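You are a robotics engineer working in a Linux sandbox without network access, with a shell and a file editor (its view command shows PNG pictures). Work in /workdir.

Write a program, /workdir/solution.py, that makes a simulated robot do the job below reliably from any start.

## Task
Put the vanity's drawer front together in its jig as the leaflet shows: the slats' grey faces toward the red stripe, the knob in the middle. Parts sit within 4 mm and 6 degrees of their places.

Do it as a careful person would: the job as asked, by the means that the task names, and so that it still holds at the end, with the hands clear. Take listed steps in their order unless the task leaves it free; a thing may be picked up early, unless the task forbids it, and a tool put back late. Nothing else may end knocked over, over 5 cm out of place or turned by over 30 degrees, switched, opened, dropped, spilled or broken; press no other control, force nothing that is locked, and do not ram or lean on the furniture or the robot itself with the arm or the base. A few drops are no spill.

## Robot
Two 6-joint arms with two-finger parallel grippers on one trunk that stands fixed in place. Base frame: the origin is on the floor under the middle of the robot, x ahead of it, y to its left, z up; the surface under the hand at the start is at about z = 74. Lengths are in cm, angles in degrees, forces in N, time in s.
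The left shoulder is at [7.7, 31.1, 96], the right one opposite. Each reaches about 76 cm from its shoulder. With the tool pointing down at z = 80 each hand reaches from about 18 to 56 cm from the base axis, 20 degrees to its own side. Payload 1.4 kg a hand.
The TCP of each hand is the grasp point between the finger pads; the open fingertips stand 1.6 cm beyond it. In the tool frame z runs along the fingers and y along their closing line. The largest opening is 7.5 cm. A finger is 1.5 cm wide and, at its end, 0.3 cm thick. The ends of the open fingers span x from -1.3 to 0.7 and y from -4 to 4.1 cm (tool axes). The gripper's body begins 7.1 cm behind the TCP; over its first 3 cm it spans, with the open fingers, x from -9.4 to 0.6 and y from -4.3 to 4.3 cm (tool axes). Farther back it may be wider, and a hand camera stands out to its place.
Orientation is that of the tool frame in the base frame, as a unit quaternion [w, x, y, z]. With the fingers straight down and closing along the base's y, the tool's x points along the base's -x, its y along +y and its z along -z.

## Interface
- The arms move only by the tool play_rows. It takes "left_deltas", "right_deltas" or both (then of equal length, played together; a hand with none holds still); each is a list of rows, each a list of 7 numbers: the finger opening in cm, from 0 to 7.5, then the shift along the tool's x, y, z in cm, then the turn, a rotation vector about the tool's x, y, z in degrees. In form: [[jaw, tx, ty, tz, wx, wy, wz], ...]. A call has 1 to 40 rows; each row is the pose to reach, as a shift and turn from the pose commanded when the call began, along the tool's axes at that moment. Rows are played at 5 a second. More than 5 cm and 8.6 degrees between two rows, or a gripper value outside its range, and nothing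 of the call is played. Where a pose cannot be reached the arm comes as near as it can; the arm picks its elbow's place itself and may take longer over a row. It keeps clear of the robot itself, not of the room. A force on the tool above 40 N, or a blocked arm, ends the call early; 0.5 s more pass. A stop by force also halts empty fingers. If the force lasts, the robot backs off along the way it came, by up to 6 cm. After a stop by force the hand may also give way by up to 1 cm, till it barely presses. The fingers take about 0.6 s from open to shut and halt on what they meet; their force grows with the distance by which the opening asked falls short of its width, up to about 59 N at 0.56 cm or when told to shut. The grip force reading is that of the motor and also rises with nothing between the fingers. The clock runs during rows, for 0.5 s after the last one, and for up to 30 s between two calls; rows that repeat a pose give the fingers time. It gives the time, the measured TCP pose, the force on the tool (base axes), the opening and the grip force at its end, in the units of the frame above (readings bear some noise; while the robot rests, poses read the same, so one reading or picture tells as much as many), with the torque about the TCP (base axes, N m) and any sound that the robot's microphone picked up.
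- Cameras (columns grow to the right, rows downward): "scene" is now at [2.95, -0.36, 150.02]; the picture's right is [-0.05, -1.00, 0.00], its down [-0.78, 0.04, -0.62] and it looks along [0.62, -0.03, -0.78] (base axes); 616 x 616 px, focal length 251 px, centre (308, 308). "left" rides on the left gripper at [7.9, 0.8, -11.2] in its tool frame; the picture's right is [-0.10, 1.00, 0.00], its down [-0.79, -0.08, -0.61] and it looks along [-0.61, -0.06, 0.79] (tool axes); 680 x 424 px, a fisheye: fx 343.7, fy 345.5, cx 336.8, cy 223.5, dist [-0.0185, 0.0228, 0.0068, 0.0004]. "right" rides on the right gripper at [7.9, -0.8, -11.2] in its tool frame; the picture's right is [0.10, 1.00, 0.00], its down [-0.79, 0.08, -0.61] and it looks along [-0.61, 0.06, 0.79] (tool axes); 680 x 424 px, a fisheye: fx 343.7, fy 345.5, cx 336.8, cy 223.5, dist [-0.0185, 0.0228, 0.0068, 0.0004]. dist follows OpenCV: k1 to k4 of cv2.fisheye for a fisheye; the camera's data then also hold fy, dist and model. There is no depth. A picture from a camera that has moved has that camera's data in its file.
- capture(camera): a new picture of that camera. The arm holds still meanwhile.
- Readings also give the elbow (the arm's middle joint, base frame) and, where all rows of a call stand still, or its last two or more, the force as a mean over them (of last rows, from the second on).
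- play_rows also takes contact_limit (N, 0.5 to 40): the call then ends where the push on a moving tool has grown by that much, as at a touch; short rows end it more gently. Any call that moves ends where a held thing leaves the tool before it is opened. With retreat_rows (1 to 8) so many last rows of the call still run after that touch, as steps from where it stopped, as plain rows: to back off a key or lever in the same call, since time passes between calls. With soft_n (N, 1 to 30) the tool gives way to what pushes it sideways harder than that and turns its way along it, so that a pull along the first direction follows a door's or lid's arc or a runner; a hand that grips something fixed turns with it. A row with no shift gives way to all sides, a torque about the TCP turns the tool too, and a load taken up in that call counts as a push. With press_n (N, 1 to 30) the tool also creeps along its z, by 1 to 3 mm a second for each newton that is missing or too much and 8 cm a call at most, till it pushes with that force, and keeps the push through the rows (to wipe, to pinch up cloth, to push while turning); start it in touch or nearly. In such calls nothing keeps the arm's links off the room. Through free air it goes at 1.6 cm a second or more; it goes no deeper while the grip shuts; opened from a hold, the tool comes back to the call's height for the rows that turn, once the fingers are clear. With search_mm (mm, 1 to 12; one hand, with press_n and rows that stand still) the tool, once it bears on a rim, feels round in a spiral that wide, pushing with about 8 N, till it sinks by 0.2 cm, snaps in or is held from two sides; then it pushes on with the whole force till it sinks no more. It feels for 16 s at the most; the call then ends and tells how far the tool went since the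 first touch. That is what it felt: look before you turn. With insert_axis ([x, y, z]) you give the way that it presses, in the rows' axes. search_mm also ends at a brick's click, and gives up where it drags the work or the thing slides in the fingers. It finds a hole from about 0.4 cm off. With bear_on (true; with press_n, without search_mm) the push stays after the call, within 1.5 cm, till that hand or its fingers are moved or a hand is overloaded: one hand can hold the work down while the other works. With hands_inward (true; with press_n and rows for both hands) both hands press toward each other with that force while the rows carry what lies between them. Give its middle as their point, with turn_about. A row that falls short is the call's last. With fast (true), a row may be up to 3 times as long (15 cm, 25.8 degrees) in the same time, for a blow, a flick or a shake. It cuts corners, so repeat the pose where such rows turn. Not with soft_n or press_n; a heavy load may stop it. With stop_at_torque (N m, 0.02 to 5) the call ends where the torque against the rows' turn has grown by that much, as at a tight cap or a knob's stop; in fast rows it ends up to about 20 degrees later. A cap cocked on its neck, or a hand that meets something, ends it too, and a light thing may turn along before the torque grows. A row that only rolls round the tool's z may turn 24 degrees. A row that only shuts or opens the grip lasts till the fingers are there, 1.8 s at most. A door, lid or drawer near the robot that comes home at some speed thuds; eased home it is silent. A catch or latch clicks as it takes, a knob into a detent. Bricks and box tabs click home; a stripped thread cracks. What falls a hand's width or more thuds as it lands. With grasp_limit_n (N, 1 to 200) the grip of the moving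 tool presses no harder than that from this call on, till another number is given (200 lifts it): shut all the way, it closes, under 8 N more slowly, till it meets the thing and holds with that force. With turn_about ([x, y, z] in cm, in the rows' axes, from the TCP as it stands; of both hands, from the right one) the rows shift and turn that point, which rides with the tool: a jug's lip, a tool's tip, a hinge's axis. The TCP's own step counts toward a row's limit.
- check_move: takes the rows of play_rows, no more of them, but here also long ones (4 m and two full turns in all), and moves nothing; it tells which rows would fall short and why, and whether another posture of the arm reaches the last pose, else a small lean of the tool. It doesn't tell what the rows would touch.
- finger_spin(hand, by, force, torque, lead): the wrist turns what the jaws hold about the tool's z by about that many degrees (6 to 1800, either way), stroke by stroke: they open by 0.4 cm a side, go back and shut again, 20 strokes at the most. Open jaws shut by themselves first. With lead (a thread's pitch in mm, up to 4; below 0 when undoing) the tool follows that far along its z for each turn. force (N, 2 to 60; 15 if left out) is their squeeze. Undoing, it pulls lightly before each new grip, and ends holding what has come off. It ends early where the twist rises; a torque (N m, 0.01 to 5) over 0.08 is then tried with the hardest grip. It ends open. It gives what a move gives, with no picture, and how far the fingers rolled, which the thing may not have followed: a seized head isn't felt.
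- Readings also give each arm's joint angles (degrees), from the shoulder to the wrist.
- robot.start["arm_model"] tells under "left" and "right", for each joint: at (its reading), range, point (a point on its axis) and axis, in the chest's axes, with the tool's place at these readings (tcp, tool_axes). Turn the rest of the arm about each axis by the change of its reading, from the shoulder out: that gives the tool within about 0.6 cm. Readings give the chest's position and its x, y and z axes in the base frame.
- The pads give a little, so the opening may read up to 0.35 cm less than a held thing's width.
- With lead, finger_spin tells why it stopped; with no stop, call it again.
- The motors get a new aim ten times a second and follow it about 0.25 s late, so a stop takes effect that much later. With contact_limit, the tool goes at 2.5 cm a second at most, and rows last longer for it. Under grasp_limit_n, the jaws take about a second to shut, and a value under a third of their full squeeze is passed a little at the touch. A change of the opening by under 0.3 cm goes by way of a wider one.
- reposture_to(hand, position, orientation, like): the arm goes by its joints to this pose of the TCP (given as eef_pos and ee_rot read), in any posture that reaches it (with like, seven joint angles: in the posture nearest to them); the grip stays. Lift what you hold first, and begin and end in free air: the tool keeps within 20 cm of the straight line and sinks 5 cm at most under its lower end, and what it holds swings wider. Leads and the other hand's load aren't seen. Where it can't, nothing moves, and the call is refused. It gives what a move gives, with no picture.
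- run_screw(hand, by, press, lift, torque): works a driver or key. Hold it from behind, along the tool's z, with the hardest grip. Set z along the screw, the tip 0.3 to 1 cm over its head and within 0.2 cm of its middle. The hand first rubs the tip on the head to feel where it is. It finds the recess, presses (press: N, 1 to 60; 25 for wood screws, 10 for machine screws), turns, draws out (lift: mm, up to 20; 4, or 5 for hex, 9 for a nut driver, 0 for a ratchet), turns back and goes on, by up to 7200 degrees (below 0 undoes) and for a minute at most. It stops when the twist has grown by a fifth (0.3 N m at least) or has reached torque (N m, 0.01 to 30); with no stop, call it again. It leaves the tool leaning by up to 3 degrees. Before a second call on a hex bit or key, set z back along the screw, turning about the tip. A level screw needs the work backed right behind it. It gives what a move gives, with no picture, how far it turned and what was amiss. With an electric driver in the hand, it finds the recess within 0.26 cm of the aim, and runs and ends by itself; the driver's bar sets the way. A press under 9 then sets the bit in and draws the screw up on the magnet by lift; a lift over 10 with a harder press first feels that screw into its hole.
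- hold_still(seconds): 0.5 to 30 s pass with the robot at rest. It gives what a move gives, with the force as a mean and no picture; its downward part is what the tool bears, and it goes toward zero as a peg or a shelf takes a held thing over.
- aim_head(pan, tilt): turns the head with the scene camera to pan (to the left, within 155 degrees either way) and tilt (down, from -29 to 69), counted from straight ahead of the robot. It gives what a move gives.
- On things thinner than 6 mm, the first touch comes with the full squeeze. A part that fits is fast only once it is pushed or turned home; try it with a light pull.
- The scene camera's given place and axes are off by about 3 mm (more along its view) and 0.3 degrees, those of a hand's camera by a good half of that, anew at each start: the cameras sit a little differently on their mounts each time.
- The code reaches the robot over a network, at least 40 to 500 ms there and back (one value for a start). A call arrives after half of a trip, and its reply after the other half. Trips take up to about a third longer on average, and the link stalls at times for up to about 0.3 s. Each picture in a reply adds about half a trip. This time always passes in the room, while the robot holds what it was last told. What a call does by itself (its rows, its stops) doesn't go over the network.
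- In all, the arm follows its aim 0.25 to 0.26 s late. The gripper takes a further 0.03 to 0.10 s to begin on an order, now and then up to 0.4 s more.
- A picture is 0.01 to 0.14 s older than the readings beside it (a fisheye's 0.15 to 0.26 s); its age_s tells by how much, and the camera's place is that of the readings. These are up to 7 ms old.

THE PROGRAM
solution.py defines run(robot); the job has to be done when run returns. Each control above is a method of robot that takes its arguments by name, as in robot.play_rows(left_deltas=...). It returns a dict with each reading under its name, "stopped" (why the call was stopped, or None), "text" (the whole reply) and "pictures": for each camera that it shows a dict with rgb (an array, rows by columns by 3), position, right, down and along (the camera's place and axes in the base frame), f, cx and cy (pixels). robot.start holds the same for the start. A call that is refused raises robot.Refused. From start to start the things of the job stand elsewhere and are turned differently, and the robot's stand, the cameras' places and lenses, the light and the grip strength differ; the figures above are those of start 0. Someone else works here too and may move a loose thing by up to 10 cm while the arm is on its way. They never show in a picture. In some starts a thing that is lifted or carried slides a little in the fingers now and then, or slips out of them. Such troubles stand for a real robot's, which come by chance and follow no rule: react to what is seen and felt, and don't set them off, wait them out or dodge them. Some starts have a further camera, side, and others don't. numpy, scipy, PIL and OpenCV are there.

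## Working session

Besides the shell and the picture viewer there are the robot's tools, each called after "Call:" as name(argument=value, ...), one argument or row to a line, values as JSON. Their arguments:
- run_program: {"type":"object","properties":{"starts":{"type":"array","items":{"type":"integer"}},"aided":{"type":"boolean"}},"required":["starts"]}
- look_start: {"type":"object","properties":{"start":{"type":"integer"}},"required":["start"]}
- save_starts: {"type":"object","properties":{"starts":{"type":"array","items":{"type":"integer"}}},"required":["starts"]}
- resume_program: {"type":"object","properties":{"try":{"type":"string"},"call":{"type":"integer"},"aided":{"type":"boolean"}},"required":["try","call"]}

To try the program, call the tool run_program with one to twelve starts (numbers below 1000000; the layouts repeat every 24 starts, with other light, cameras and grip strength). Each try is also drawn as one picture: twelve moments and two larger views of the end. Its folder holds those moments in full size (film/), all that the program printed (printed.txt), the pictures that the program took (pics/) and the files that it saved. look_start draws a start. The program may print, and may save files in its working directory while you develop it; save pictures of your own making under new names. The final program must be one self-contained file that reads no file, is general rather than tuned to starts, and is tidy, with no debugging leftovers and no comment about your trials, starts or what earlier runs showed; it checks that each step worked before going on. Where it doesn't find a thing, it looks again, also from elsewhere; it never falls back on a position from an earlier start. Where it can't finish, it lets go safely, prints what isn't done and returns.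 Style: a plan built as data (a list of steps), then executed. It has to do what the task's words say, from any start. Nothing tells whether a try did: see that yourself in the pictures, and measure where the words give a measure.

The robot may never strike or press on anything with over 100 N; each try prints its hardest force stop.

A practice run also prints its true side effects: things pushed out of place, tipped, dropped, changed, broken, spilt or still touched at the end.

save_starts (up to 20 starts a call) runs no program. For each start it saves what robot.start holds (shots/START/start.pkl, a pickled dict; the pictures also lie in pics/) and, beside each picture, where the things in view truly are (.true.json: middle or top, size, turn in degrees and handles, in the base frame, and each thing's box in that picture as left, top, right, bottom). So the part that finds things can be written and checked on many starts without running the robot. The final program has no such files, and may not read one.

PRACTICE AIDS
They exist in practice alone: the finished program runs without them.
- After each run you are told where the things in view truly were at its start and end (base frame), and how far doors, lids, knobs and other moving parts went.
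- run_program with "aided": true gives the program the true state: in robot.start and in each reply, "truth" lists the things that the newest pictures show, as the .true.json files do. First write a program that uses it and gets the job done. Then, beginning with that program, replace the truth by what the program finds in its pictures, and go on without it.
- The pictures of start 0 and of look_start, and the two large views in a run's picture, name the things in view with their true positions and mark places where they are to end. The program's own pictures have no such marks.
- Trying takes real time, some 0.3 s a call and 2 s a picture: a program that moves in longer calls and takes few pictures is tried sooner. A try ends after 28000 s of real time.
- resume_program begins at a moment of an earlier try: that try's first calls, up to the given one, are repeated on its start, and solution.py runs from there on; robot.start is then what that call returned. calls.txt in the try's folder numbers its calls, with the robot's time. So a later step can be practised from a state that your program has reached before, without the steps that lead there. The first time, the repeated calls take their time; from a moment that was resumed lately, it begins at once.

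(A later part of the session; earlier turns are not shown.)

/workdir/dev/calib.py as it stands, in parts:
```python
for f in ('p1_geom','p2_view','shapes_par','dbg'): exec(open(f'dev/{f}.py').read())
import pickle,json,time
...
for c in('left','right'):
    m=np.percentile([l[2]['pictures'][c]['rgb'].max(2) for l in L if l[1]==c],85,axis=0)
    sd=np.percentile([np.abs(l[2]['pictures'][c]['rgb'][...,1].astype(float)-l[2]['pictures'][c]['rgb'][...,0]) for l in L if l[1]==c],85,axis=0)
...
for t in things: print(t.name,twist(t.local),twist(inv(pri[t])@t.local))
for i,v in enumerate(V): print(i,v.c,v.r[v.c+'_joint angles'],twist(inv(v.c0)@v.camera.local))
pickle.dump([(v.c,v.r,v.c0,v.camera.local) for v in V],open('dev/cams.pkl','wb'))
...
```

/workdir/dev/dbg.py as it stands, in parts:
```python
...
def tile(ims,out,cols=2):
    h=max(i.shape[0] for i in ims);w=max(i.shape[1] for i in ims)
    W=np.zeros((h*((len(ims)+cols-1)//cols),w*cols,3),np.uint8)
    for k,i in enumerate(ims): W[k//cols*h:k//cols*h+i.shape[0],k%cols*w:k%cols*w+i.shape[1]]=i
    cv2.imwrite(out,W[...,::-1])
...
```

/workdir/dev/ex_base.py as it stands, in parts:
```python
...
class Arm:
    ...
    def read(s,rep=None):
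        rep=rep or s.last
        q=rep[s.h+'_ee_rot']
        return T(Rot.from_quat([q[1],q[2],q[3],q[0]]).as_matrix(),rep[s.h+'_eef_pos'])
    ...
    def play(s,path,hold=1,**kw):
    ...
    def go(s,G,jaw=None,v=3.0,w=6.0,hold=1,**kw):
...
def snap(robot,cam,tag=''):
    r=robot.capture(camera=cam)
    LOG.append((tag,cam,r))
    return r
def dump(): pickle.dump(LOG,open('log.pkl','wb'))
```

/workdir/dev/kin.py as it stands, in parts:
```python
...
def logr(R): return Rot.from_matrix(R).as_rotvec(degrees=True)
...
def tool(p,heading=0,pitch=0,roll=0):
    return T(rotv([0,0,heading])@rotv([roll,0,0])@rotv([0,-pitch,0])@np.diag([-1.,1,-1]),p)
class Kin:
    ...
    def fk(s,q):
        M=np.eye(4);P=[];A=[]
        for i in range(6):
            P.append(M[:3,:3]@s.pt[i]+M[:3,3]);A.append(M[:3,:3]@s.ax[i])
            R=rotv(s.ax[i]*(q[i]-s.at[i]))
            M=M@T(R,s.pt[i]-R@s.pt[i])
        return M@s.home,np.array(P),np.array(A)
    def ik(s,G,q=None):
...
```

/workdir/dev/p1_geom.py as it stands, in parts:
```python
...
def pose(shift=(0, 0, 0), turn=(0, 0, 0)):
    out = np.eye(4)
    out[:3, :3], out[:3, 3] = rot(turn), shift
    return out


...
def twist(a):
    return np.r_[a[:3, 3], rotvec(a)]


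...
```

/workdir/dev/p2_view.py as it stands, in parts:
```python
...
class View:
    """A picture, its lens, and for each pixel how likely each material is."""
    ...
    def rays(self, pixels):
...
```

View /workdir/v/a.png

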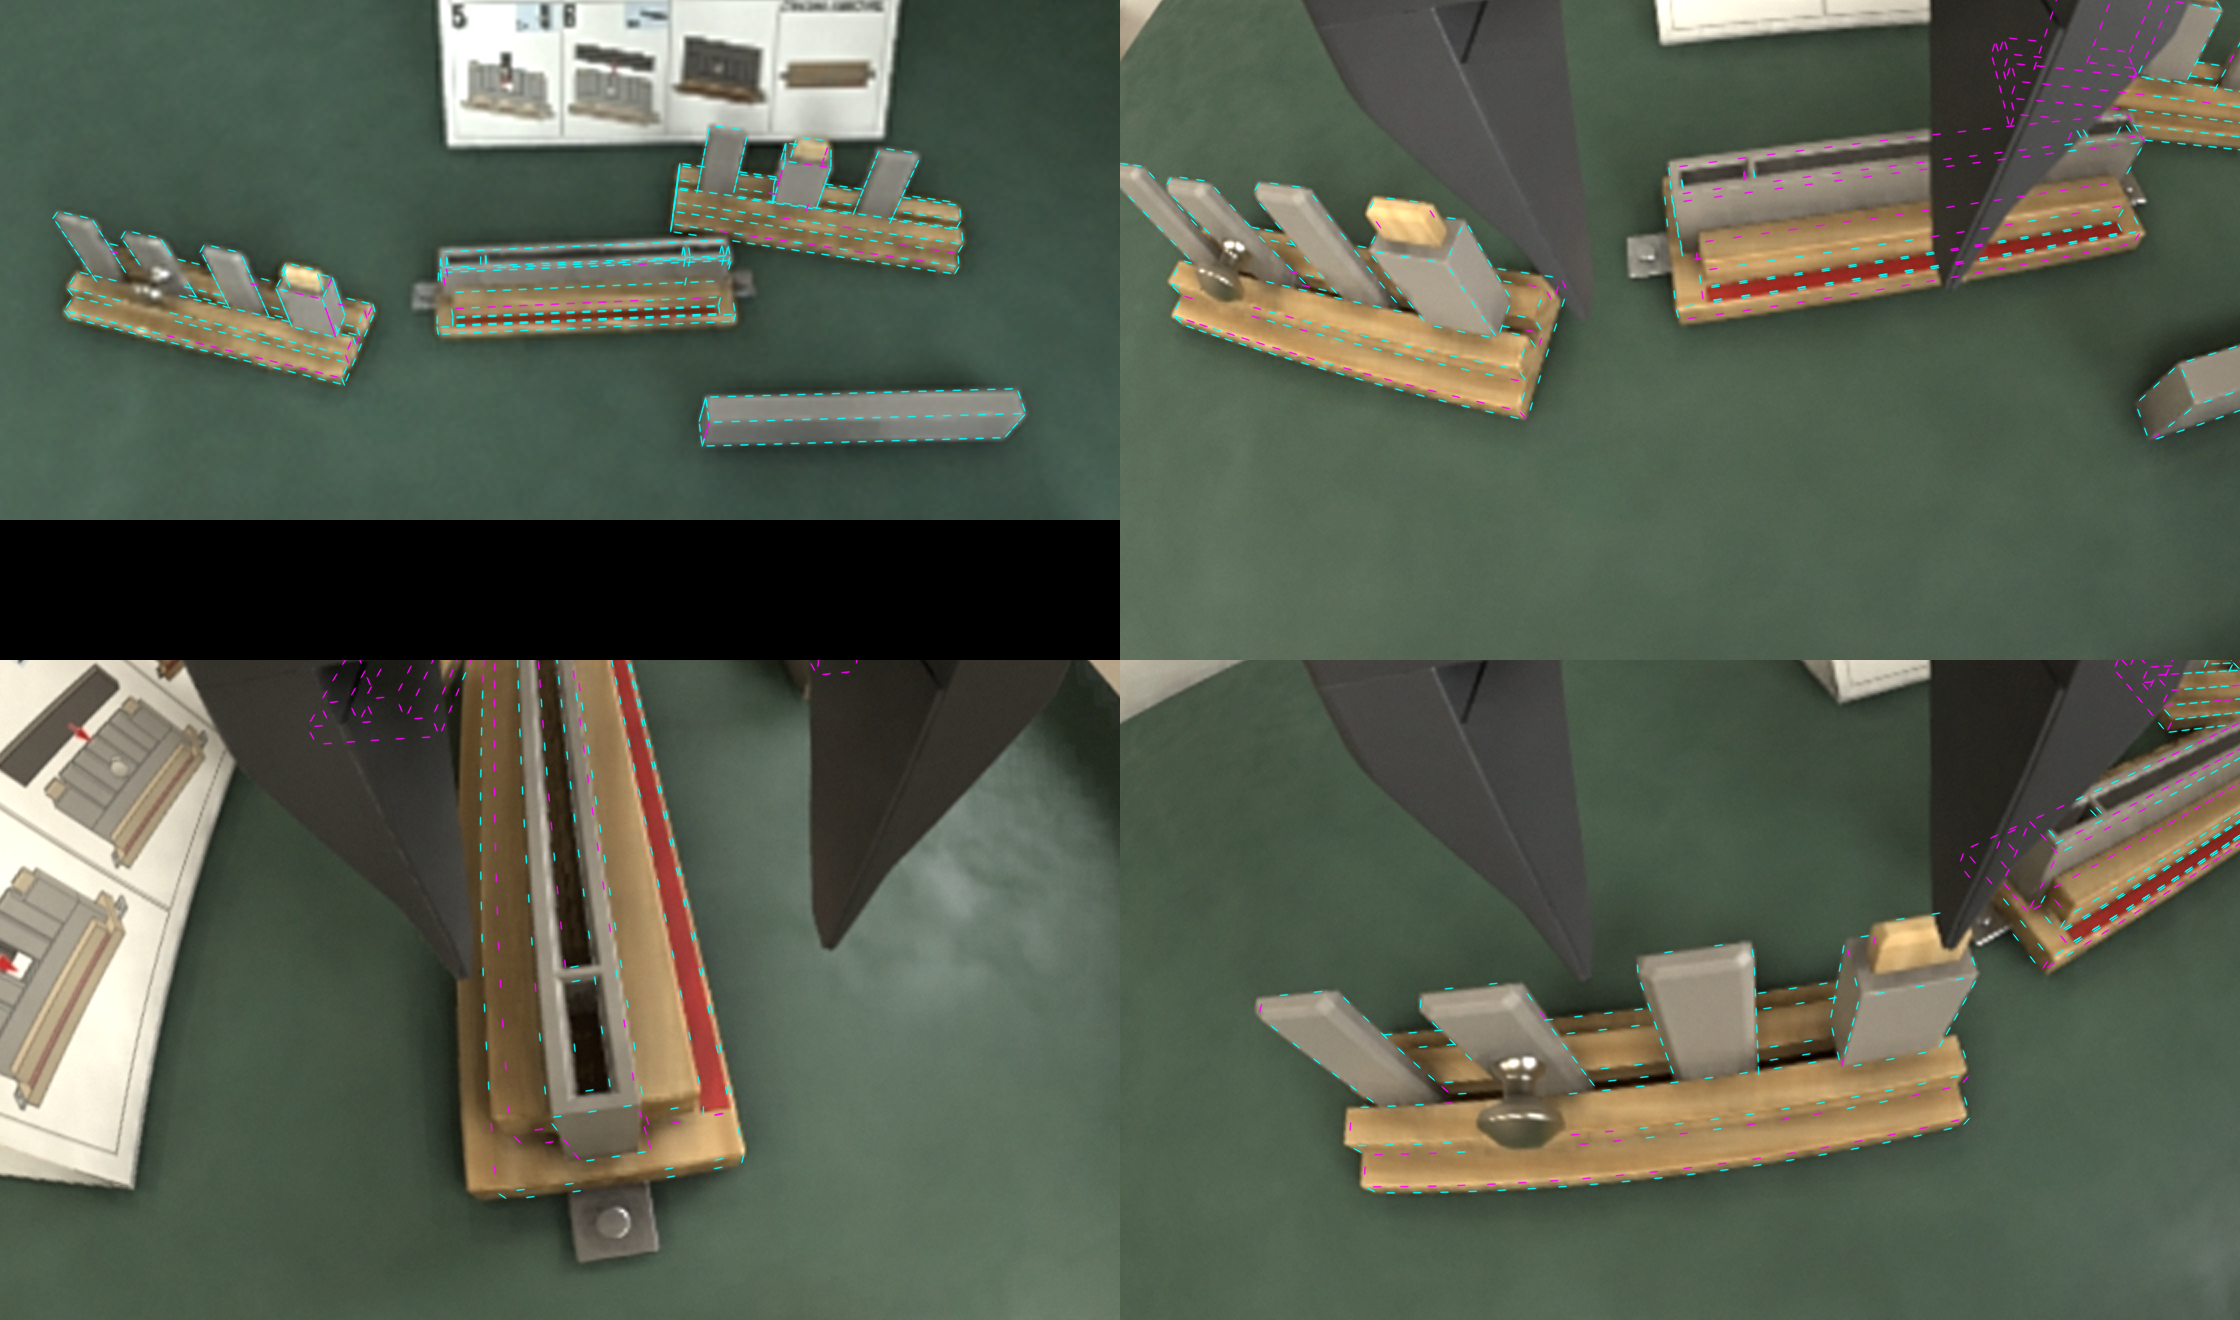

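```bash
cd /workdir; cat dev/kin.py dev/ex_base.py > solution.py; cat >> solution.py <<'EOF'
def run(robot):
    L=Arm(robot,'left');R=Arm(robot,'right')
    L.go(tool([36,34,98],0,55));R.go(tool([36,-38,98],0,55))
    for j in (7.5,5.0,3.2,0.8,0):
        L.go(L.cmd,jaw=j,hold=5);snap(robot,'left',('jaw',j,L.last))
    for j in (7.5,3.2,0):
        R.go(R.cmd,jaw=j,hold=5);snap(robot,'right',('jaw',j,R.last))
    L.go(tool([32,0,90],0,0),jaw=3.2)
    for p,h,pi in (([32,-14,92],90,50),([30,-14,90],85,60)):
        R.go(tool(p,h,pi),jaw=7.5);snap(robot,'right',('side',R.last));
    R.go(tool([30,-25,96],0,0))
    snap(robot,'scene')
    rng=np.random.default_rng(0)
    for name,amps in (('none',[0]),('d1',[1,-.85,.7,-.55,.4,-.3,.2,-.1,0]),('d2',[.8,.8,-.6,-.6,.45,.45,-.3,-.3,.15,.15,0]),('d3',[2,-1.7,1.4,-1.15,.9,-.7,.5,-.35,.2,0]),('d4',[.5,-.5,.45,-.4,.35,-.3,.25,-.2,.1,0])):
        E=[]
        for k in range(8):
            G=tool(np.array([47,2,89])+rng.uniform(-.6,.6,3),0,25)
            q=L.k.ik(G,L.q())[0];G=L.k.fk(q)[0]
            if k==0 and name=='none': L.go(G)
            path=[G]+[L.k.fk(q+a*np.array([.5,.8,-.8,.8,.6,.6]))[0] for a in amps]
            L.play(path,hold=1)
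            M=L.read();E.append(np.r_[M[:3,3]-G[:3,3],logr(M[:3,:3]@G[:3,:3].T)])
            if name in('none','d3'): snap(robot,'left',('dither',name,L.last,G))
        print('RESULT',name,np.mean(E,0),np.std(E,0))
    dump()
EOF
```

```text
(no output)
```

Call:
run_program(
  starts=[0],
)

```text
start 0: the program ran to its end; ended at 145 s after 82 calls; force stops 0; side effects: none; picture: runs/006_start0/film.png
truly, at the start (base frame, cm): drawer stile middle [44.3, 17.0, 80.1], turned -107.0 degrees; plain slat middle [46.2, 23.2, 80.1], turned -107.0 degrees; plain slat middle [49.9, 35.3, 80.1], turned -107.0 degrees; knob slat middle [46.6, 29.9, 80.0], turned -107.0 degrees; plain slat middle [56.4, -17.4, 80.1], turned -103.0 degrees; plain slat middle [53.3, -31.1, 80.1], turned -103.0 degrees; drawer stile middle [54.9, -24.2, 80.1], turned -103.0 degrees; grooved rail middle [34.4, -25.2, 76.2], turned -91.0 degrees; slotted strip middle [47.1, 26.0, 75.3], turned -107.0 degrees; slotted strip middle [54.4, -26.2, 75.3], turned -103.0 degrees
truly, at the end (base frame, cm): drawer stile middle [44.3, 17.0, 80.1], turned -107.0 degrees; plain slat middle [46.2, 23.2, 80.1], turned -107.0 degrees; plain slat middle [49.9, 35.3, 80.1], turned -107.0 degrees; knob slat middle [46.6, 29.9, 80.0], turned -107.0 degrees; plain slat middle [56.4, -17.4, 80.1], turned -103.0 degrees; plain slat middle [53.3, -31.1, 80.1], turned -103.0 degrees; drawer stile middle [54.9, -24.2, 80.1], turned -103.0 degrees; grooved rail middle [34.4, -25.2, 76.2], turned -91.0 degrees; slotted strip middle [47.1, 26.0, 75.3], turned -107.0 degrees; leaflet middle [73.5, -14.2, 87.3], turned -91.0 degrees; slotted strip middle [54.4, -26.2, 75.3],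 turned -103.0 degrees
0
left go [46.91  2.14 89.59] err [-0.01  0.02 -0.08] [ 0.   -0.07  0.  ] dq [ 0.01 -0.08  0.33 -0.31  0.04 -0.01] F [-0.2, 0.2, 0.7] w 3.22 None t 102.4 2.6
left go [47.54  1.95 89.31] err [-0.02 -0.08  0.17] [-0.22 -0.18 -0.05] dq [ 0.06 -0.26  0.1  -0.11 -0.06  0.04] F [-1.6, 0.7, -0.4] w 3.22 None t 105.5 2.3
left go [47.    2.04 89.34] err [-0.09 -0.05 -0.06] [-0.15  0.03  0.09] dq [ 0.06 -0.13  0.36 -0.24 -0.07  0.19] F [0.1, -0.6, -0.7] w 3.22 None t 108.6 2.6
left go [46.9   2.28 89.25] err [-0.05 -0.   -0.05] [-0.    0.17 -0.  ] dq [-0.    0.06 -0.02  0.1  -0.1   0.03] F [-0.8, 0.6, 0.1] w 3.22 None t 111.8 2.2
left go [47.52  1.54 89.27] err [ 0.   -0.12  0.22] [-0.09 -0.4  -0.14] dq [ 0.17 -0.28  0.08 -0.18  0.17 -0.03] F [-2.4, 0.7, 0.4] w 3.22 None t 114.9 2.1
left go [47.51  2.56 88.42] err [-0.1  -0.03 -0.1 ] [ 0.03  0.18 -0.11] dq [ 0.07  0.02  0.14 -0.01 -0.09 -0.01] F [-0.6, 0.3, -0.3] w 3.22 None t 118.0 2.6
left go [47.44  2.58 89.55] err [-0.01 -0.05  0.01] [-0.14 -0.07  0.09] dq [ 0.03 -0.07  0.11 -0.14 -0.02  0.14] F [-0.6, 0.4, 0.1] w 3.22 None t 121.2 2.5
RESULT d3 [-0.03 -0.04  0.02 -0.04 -0.04 -0.01] [0.04 0.05 0.11 0.13 0.18 0.08]
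left go [46.58  2.57 89.47] err [-0.1  -0.05 -0.01] [-0.    0.18  0.  ] dq [ 0.08  0.03 -0.06  0.21 -0.07  0.12] F [-0.4, 1.1, 0.8] w 3.22 None t 124.3 2.4
left go [47.39  1.98 88.68] err [-0.06  0.    0.11] [-0.11 -0.07 -0.02] dq [ 0.02 -0.29  0.26 -0.08 -0.05  0.01] F [0.3, 0.0, -0.5] w 3.22 None t 127.3 2.7
left go [47.36  2.51 88.72] err [-0.05 -0.02 -0.16] [0.1  0.17 0.02] dq [ 0.05  0.19 -0.    0.03  0.01  0.07] F [0.9, -1.2, 0.3] w 3.22 None t 130.3 2.6
left go [47.05  1.93 89.52] err [-0.12  0.02 -0.12] [0.   0.04 0.  ] dq [ 0.06 -0.2   0.59 -0.33 -0.    0.07] F [0.5, 1.3, 0.2] w 3.22 None t 133.3 2.4
left go [46.45  2.28 89.14] err [-0.17  0.   -0.26] [ 0.25  0.29 -0.06] dq [ 0.13  0.14  0.28 -0.03  0.05  0.06] F [1.4, -0.5, 0.1] w 3.22 None t 136.3 1.9
left go [46.43  2.26 88.42] err [-0.13 -0.07 -0.07] [ 0.04  0.03 -0.23] dq [ 0.16 -0.09  0.31 -0.18 -0.01 -0.06] F [-0.3, 0.3, -0.1] w 3.22 None t 139.3 1.7
left go [47.31  2.02 89.51] err [-0.05 -0.11  0.16] [-0.22 -0.4  -0.05] dq [ 0.16 -0.46  0.52 -0.49  0.09  0.08] F [1.1, -0.4, 0.0] w 3.22 None t 142.4 2.9
left go [46.48  2.41 88.48] err [-0.19  0.04 -0.43] [ 0.39  0.4  -0.15] dq [ 0.12  0.29  0.41 -0.15  0.06 -0.06] F [0.9, -0.2, -0.5] w 3.22 None t 145.4 2.1
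RESULT d4 [-0.11 -0.02 -0.1   0.06  0.08 -0.06] [0.05 0.05 0.18 0.18 0.23 0.08]
```

```bash
cd /workdir; grep RESULT runs/006_start0/printed.txt; cat > /tmp/f.py <<'EOF'
for f in ('p1_geom','p2_view','dbg'): exec(open(f'dev/{f}.py').read())
import pickle
L=pickle.load(open('runs/006_start0/log.pkl','rb'))
ims=[]
for i in (0,2,4,7,8,9):
    tag,c,r=L[i]
    im=np.clip((r['pictures'][c]['rgb']/255.)**.6*255,0,255).astype(np.uint8)
    im=cv2.resize(im[100:424,120:580],None,fx=2,fy=2,interpolation=cv2.INTER_CUBIC)
    for x in range(150,580,50): cv2.line(im,((x-120)*2,0),((x-120)*2,8),(255,255,0));cv2.putText(im,str(x),((x-120)*2-12,20),0,.4,(255,255,0))
    for y in range(150,424,50): cv2.line(im,(0,(y-100)*2),(8,(y-100)*2),(255,255,0));cv2.putText(im,str(y),(10,(y-100)*2+4),0,.4,(255,255,0))
    ims.append(im)
tile(ims,'v/a.png')
EOF
python3 /tmp/f.py
```

```text
RESULT none [-0.03 -0.02 -0.09 -0.1   0.01  0.08] [0.09 0.17 0.37 0.31 0.39 0.06]
RESULT d1 [-0.08 -0.05 -0.01  0.02 -0.01 -0.03] [0.04 0.04 0.11 0.08 0.06 0.08]
RESULT d2 [-0.08  0.02 -0.14  0.11  0.11 -0.02] [0.04 0.08 0.11 0.09 0.17 0.08]
RESULT d3 [-0.03 -0.04  0.02 -0.04 -0.04 -0.01] [0.04 0.05 0.11 0.13 0.18 0.08]
RESULT d4 [-0.11 -0.02 -0.1   0.06  0.08 -0.06] [0.05 0.05 0.18 0.18 0.23 0.08]
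```

View /workdir/v/a.png

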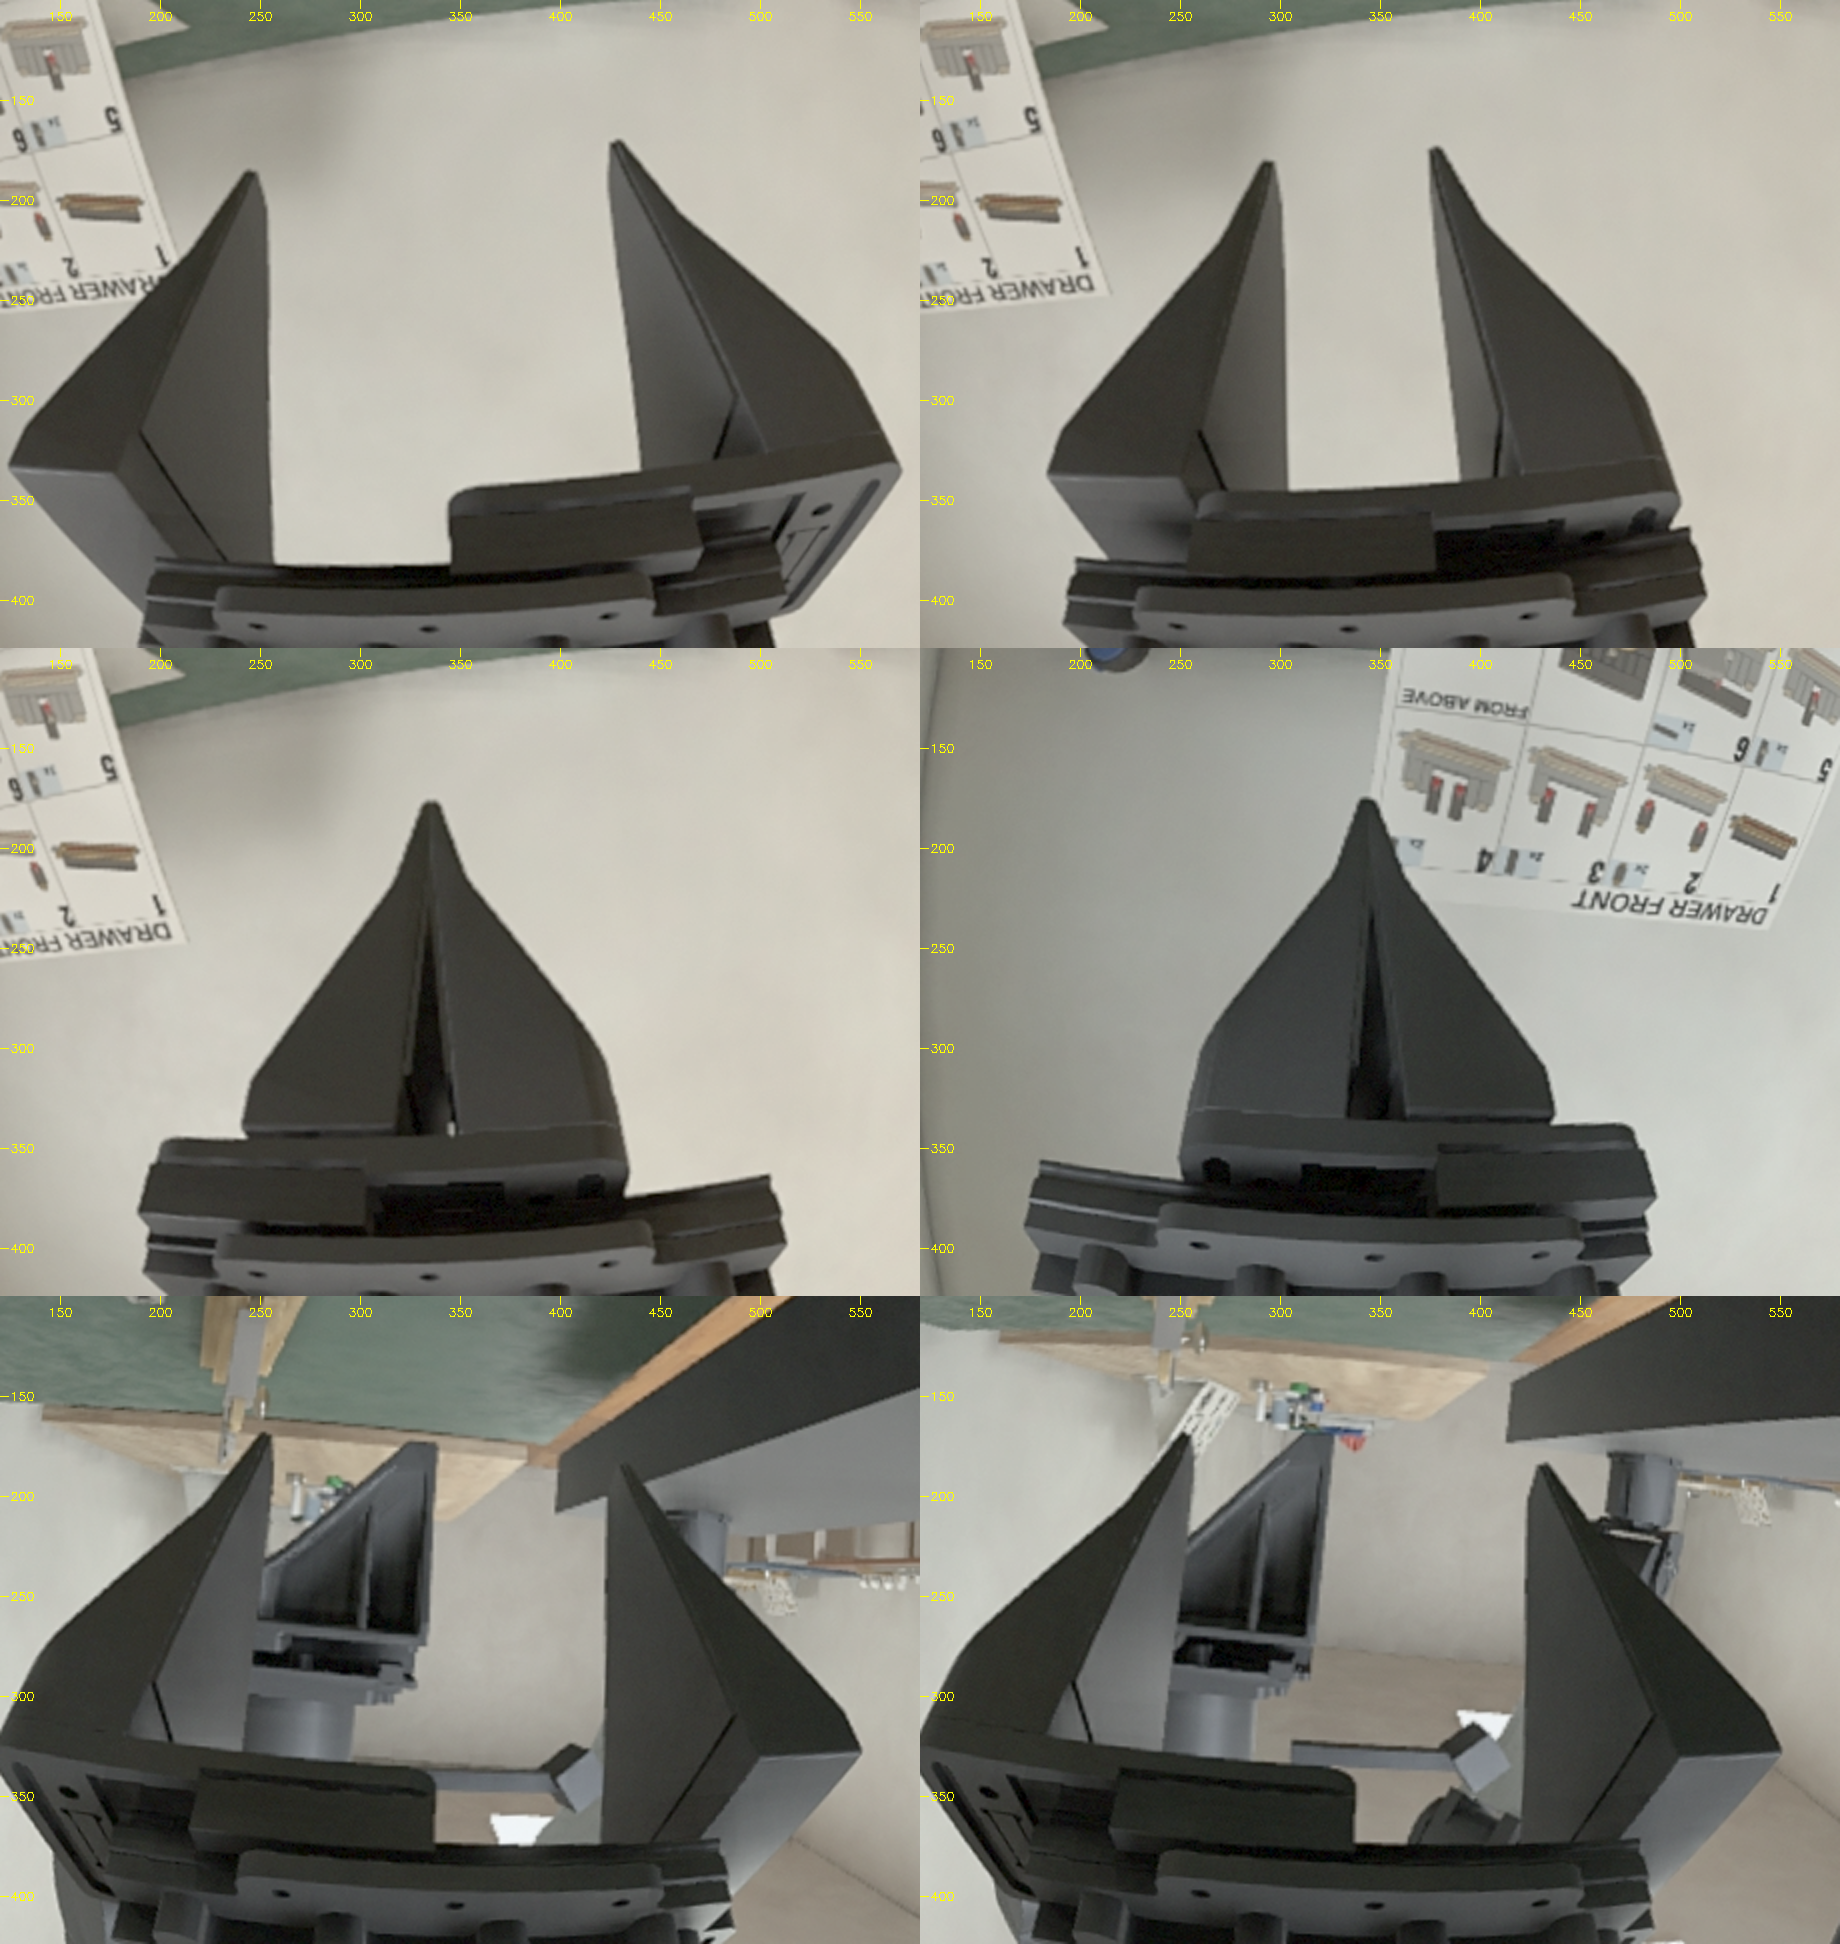

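```bash
cd /workdir; cat > /tmp/f.py <<'EOF'
for f in ('p1_geom','p2_view','dbg'): exec(open(f'dev/{f}.py').read())
import pickle
L=pickle.load(open('runs/006_start0/log.pkl','rb'))
def read(rep,h):
    q=rep[h+'_ee_rot'];M=pose(rep[h+'_eef_pos']);M[:3,:3]=Rotation.from_quat([q[1],q[2],q[3],q[0]]).as_matrix();return M
tag,c,r=L[0];v=View(r['pictures'][c]);mount=inv(read(tag[2],c))@v.camera.local;print(mount,twist(mount));v.camera.local=mount
o=mount[:3,3]
def tri(ps,js,s):
    A=np.zeros((3,3));b=np.zeros(3)
    for p,j in zip(ps,js):
        d=v.rays([p])[0];M=np.eye(3)-np.outer(d,d);A+=M;b+=M@(o-np.array([0,s*j/2,0]))
    return np.linalg.solve(A,b)
J=(7.5,3.2,0)
for n,ps,s in (('Atip',[(246,186),(295,181),(334,177)],-1),('Aknee',[(218,228),(271,221),(318,215)],-1),('Aouter',[(133,315),(190,316),(246,316)],-1),('Abase',[(125,333),(184,336),(242,340)],-1),('Abasein',[(178,337),(251,339),(315,342)],-1),('Apad',[(190,316),(260,316)],-1),
 ('Btip',[(429,171),(378,174),(337,177)],1),('Bknee',[(459,207),(401,211),(354,215)],1),('Bouter',[(541,280),(478,290),(421,300)],1),('Bbase',[(570,335),(500,352),(434,362)],1),('Bpad',[(488,298),(410,307)],1),('Brack',[(346,350),(262,350),(201,347)],1)):
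    print(n,tri(ps,J,s))
for p,s in (((253,205),-1),((255,300),-1),((256,382),-1),((424,187),1),((432,260),1),((440,335),1)):
    d=v.rays([p])[0];print(p,o+d*(s*3.75-o[1])/d[1])
tag,c,r=L[5];v=View(r['pictures'][c]);m=inv(read(tag[2],c))@v.camera.local;print(m,twist(m))
tag,c,r=L[8];v=View(r['pictures'][c]);v.camera.local=inv(read(tag[1],'left'))@v.camera.local;o=v.camera.local[:3,3]
for p,y in (((337,174),-1.7),((322,173),-1.7),((253,233),-1.7),((335,262),-1.7),((333,274),-1.7),((327,294),-2),((295,305),0),((395,343),0),((408,324),0),((409,358),0),((425,340),0)):
    d=v.rays([p])[0];print(p,o+d*(y-o[1])/d[1])
EOF
python3 /tmp/f.py
sed -i "s/print(i,v.c,v.r\[v.c+'_joint angles'\],/print(i,v.c,/" dev/calib.py; python3 dev/calib.py > /tmp/calib.out; tail -62 /tmp/calib.out | head -3
```

```text
[[ -0.1   -0.79  -0.61   7.88]
 [  1.    -0.08  -0.06   0.77]
 [  0.    -0.61   0.79 -11.26]
 [  0.     0.     0.     1.  ]] [  7.88   0.77 -11.26 -28.4  -31.3   91.7 ]
Atip [ 0.88 -0.01  0.89]
Aknee [ 0.87 -0.56 -1.75]
Aouter [ 0.98 -2.3  -5.98]
Abase [ 0.98 -2.28 -6.69]
Abasein [ 0.9  -0.43 -6.68]
Apad [ 0.74 -0.38 -5.79]
Btip [0.97 0.15 0.71]
Bknee [ 0.84  0.72 -1.72]
Bouter [ 0.65  2.39 -5.41]
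Bbase [ 0.76  2.36 -7.46]
Bpad [ 0.86  0.39 -5.86]
Brack [ 0.78 -3.41 -6.9 ]
(253, 205) [-0.26 -3.75  1.1 ]
(255, 300) [-2.93 -3.75 -2.11]
(256, 382) [-4.68 -3.75 -5.12]
(424, 187) [0.1  3.75 0.88]
(432, 260) [-1.96  3.75 -1.41]
(440, 335) [-3.59  3.75 -4.  ]
[[  0.1   -0.79  -0.61   7.86]
 [  1.     0.08   0.06  -0.72]
 [ -0.    -0.61   0.79 -11.18]
 [  0.     0.     0.     1.  ]] [  7.86  -0.72 -11.18 -30.49 -27.6   81.03]
(337, 174) [ 0.69 -1.7   1.91]
(322, 173) [-0.47 -1.7   1.9 ]
(253, 233) [-5.47 -1.7  -3.04]
(335, 262) [ 0.95 -1.7  -4.82]
(333, 274) [ 0.86 -1.7  -5.75]
(327, 294) [ 0.48 -2.   -7.27]
(295, 305) [-2.    0.   -8.68]
(395, 343) [  6.63   0.   -11.66]
(408, 324) [ 7.62  0.   -9.95]
(409, 358) [  8.03   0.   -13.07]
(425, 340) [  9.33   0.   -11.41]
4 0.5922377671499048 {'bx': 3.996, 'bx2': 4.064, 'by': 12.51, 'bz': 1.429, 'cx0': 1.043, 'cx1': 2.876, 'cy': 10.975, 'cz': 3.181, 'sx0': 2.932, 'sx1': 3.78, 'sy': 10.995, 'rz': 5.944, 'gw': 0.404, 'lead': 0.03, 'leadz': 0.068, 'gy': 8.124, 'my0': 8.578, 'my1': 11.455, 'sbz': 1.199, 'sx_0': 0.451, 'sx_1': 1.994, 'ssy': 12.554, 'bev': 0.149, 'tw': 2.892, 'tt': 0.873, 'tbev': 0.159, 'body': 2.996, 'sw': 3.226, 'st': 0.774, 'stw': 3.804, 'stt': 1.964, 'rt': 1.031}
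5 0.5888639410693705 {'bx': 3.994, 'bx2': 4.064, 'by': 12.51, 'bz': 1.43, 'cx0': 1.043, 'cx1': 2.874, 'cy': 10.975, 'cz': 3.183, 'sx0': 2.93, 'sx1': 3.777, 'sy': 10.994, 'rz': 5.936, 'gw': 0.403, 'lead': 0.03, 'leadz': 0.059, 'gy': 8.123, 'my0': 8.577, 'my1': 11.456, 'sbz': 1.198, 'sx_0': 0.451, 'sx_1': 1.994, 'ssy': 12.553, 'bev': 0.15, 'tw': 2.893, 'tt': 0.873, 'tbev': 0.158, 'body': 2.995, 'sw': 3.226, 'st': 0.775, 'stw': 3.804, 'stt': 1.963, 'rt': 1.034}
6 0.5878112096179603 {'bx': 3.994, 'bx2': 4.064, 'by': 12.51, 'bz': 1.43, 'cx0': 1.042, 'cx1': 2.874, 'cy': 10.974, 'cz': 3.184, 'sx0': 2.929, 'sx1': 3.777, 'sy': 10.994, 'rz': 5.936, 'gw': 0.403, 'lead': 0.03, 'leadz': 0.06, 'gy': 8.122, 'my0': 8.576, 'my1': 11.457, 'sbz': 1.198, 'sx_0': 0.45, 'sx_1': 1.994, 'ssy': 12.553, 'bev': 0.148, 'tw': 2.895, 'tt': 0.87, 'tbev': 0.158, 'body': 2.995, 'sw': 3.226, 'st': 0.773, 'stw': 3.803, 'stt': 1.966, 'rt': 1.034}
```

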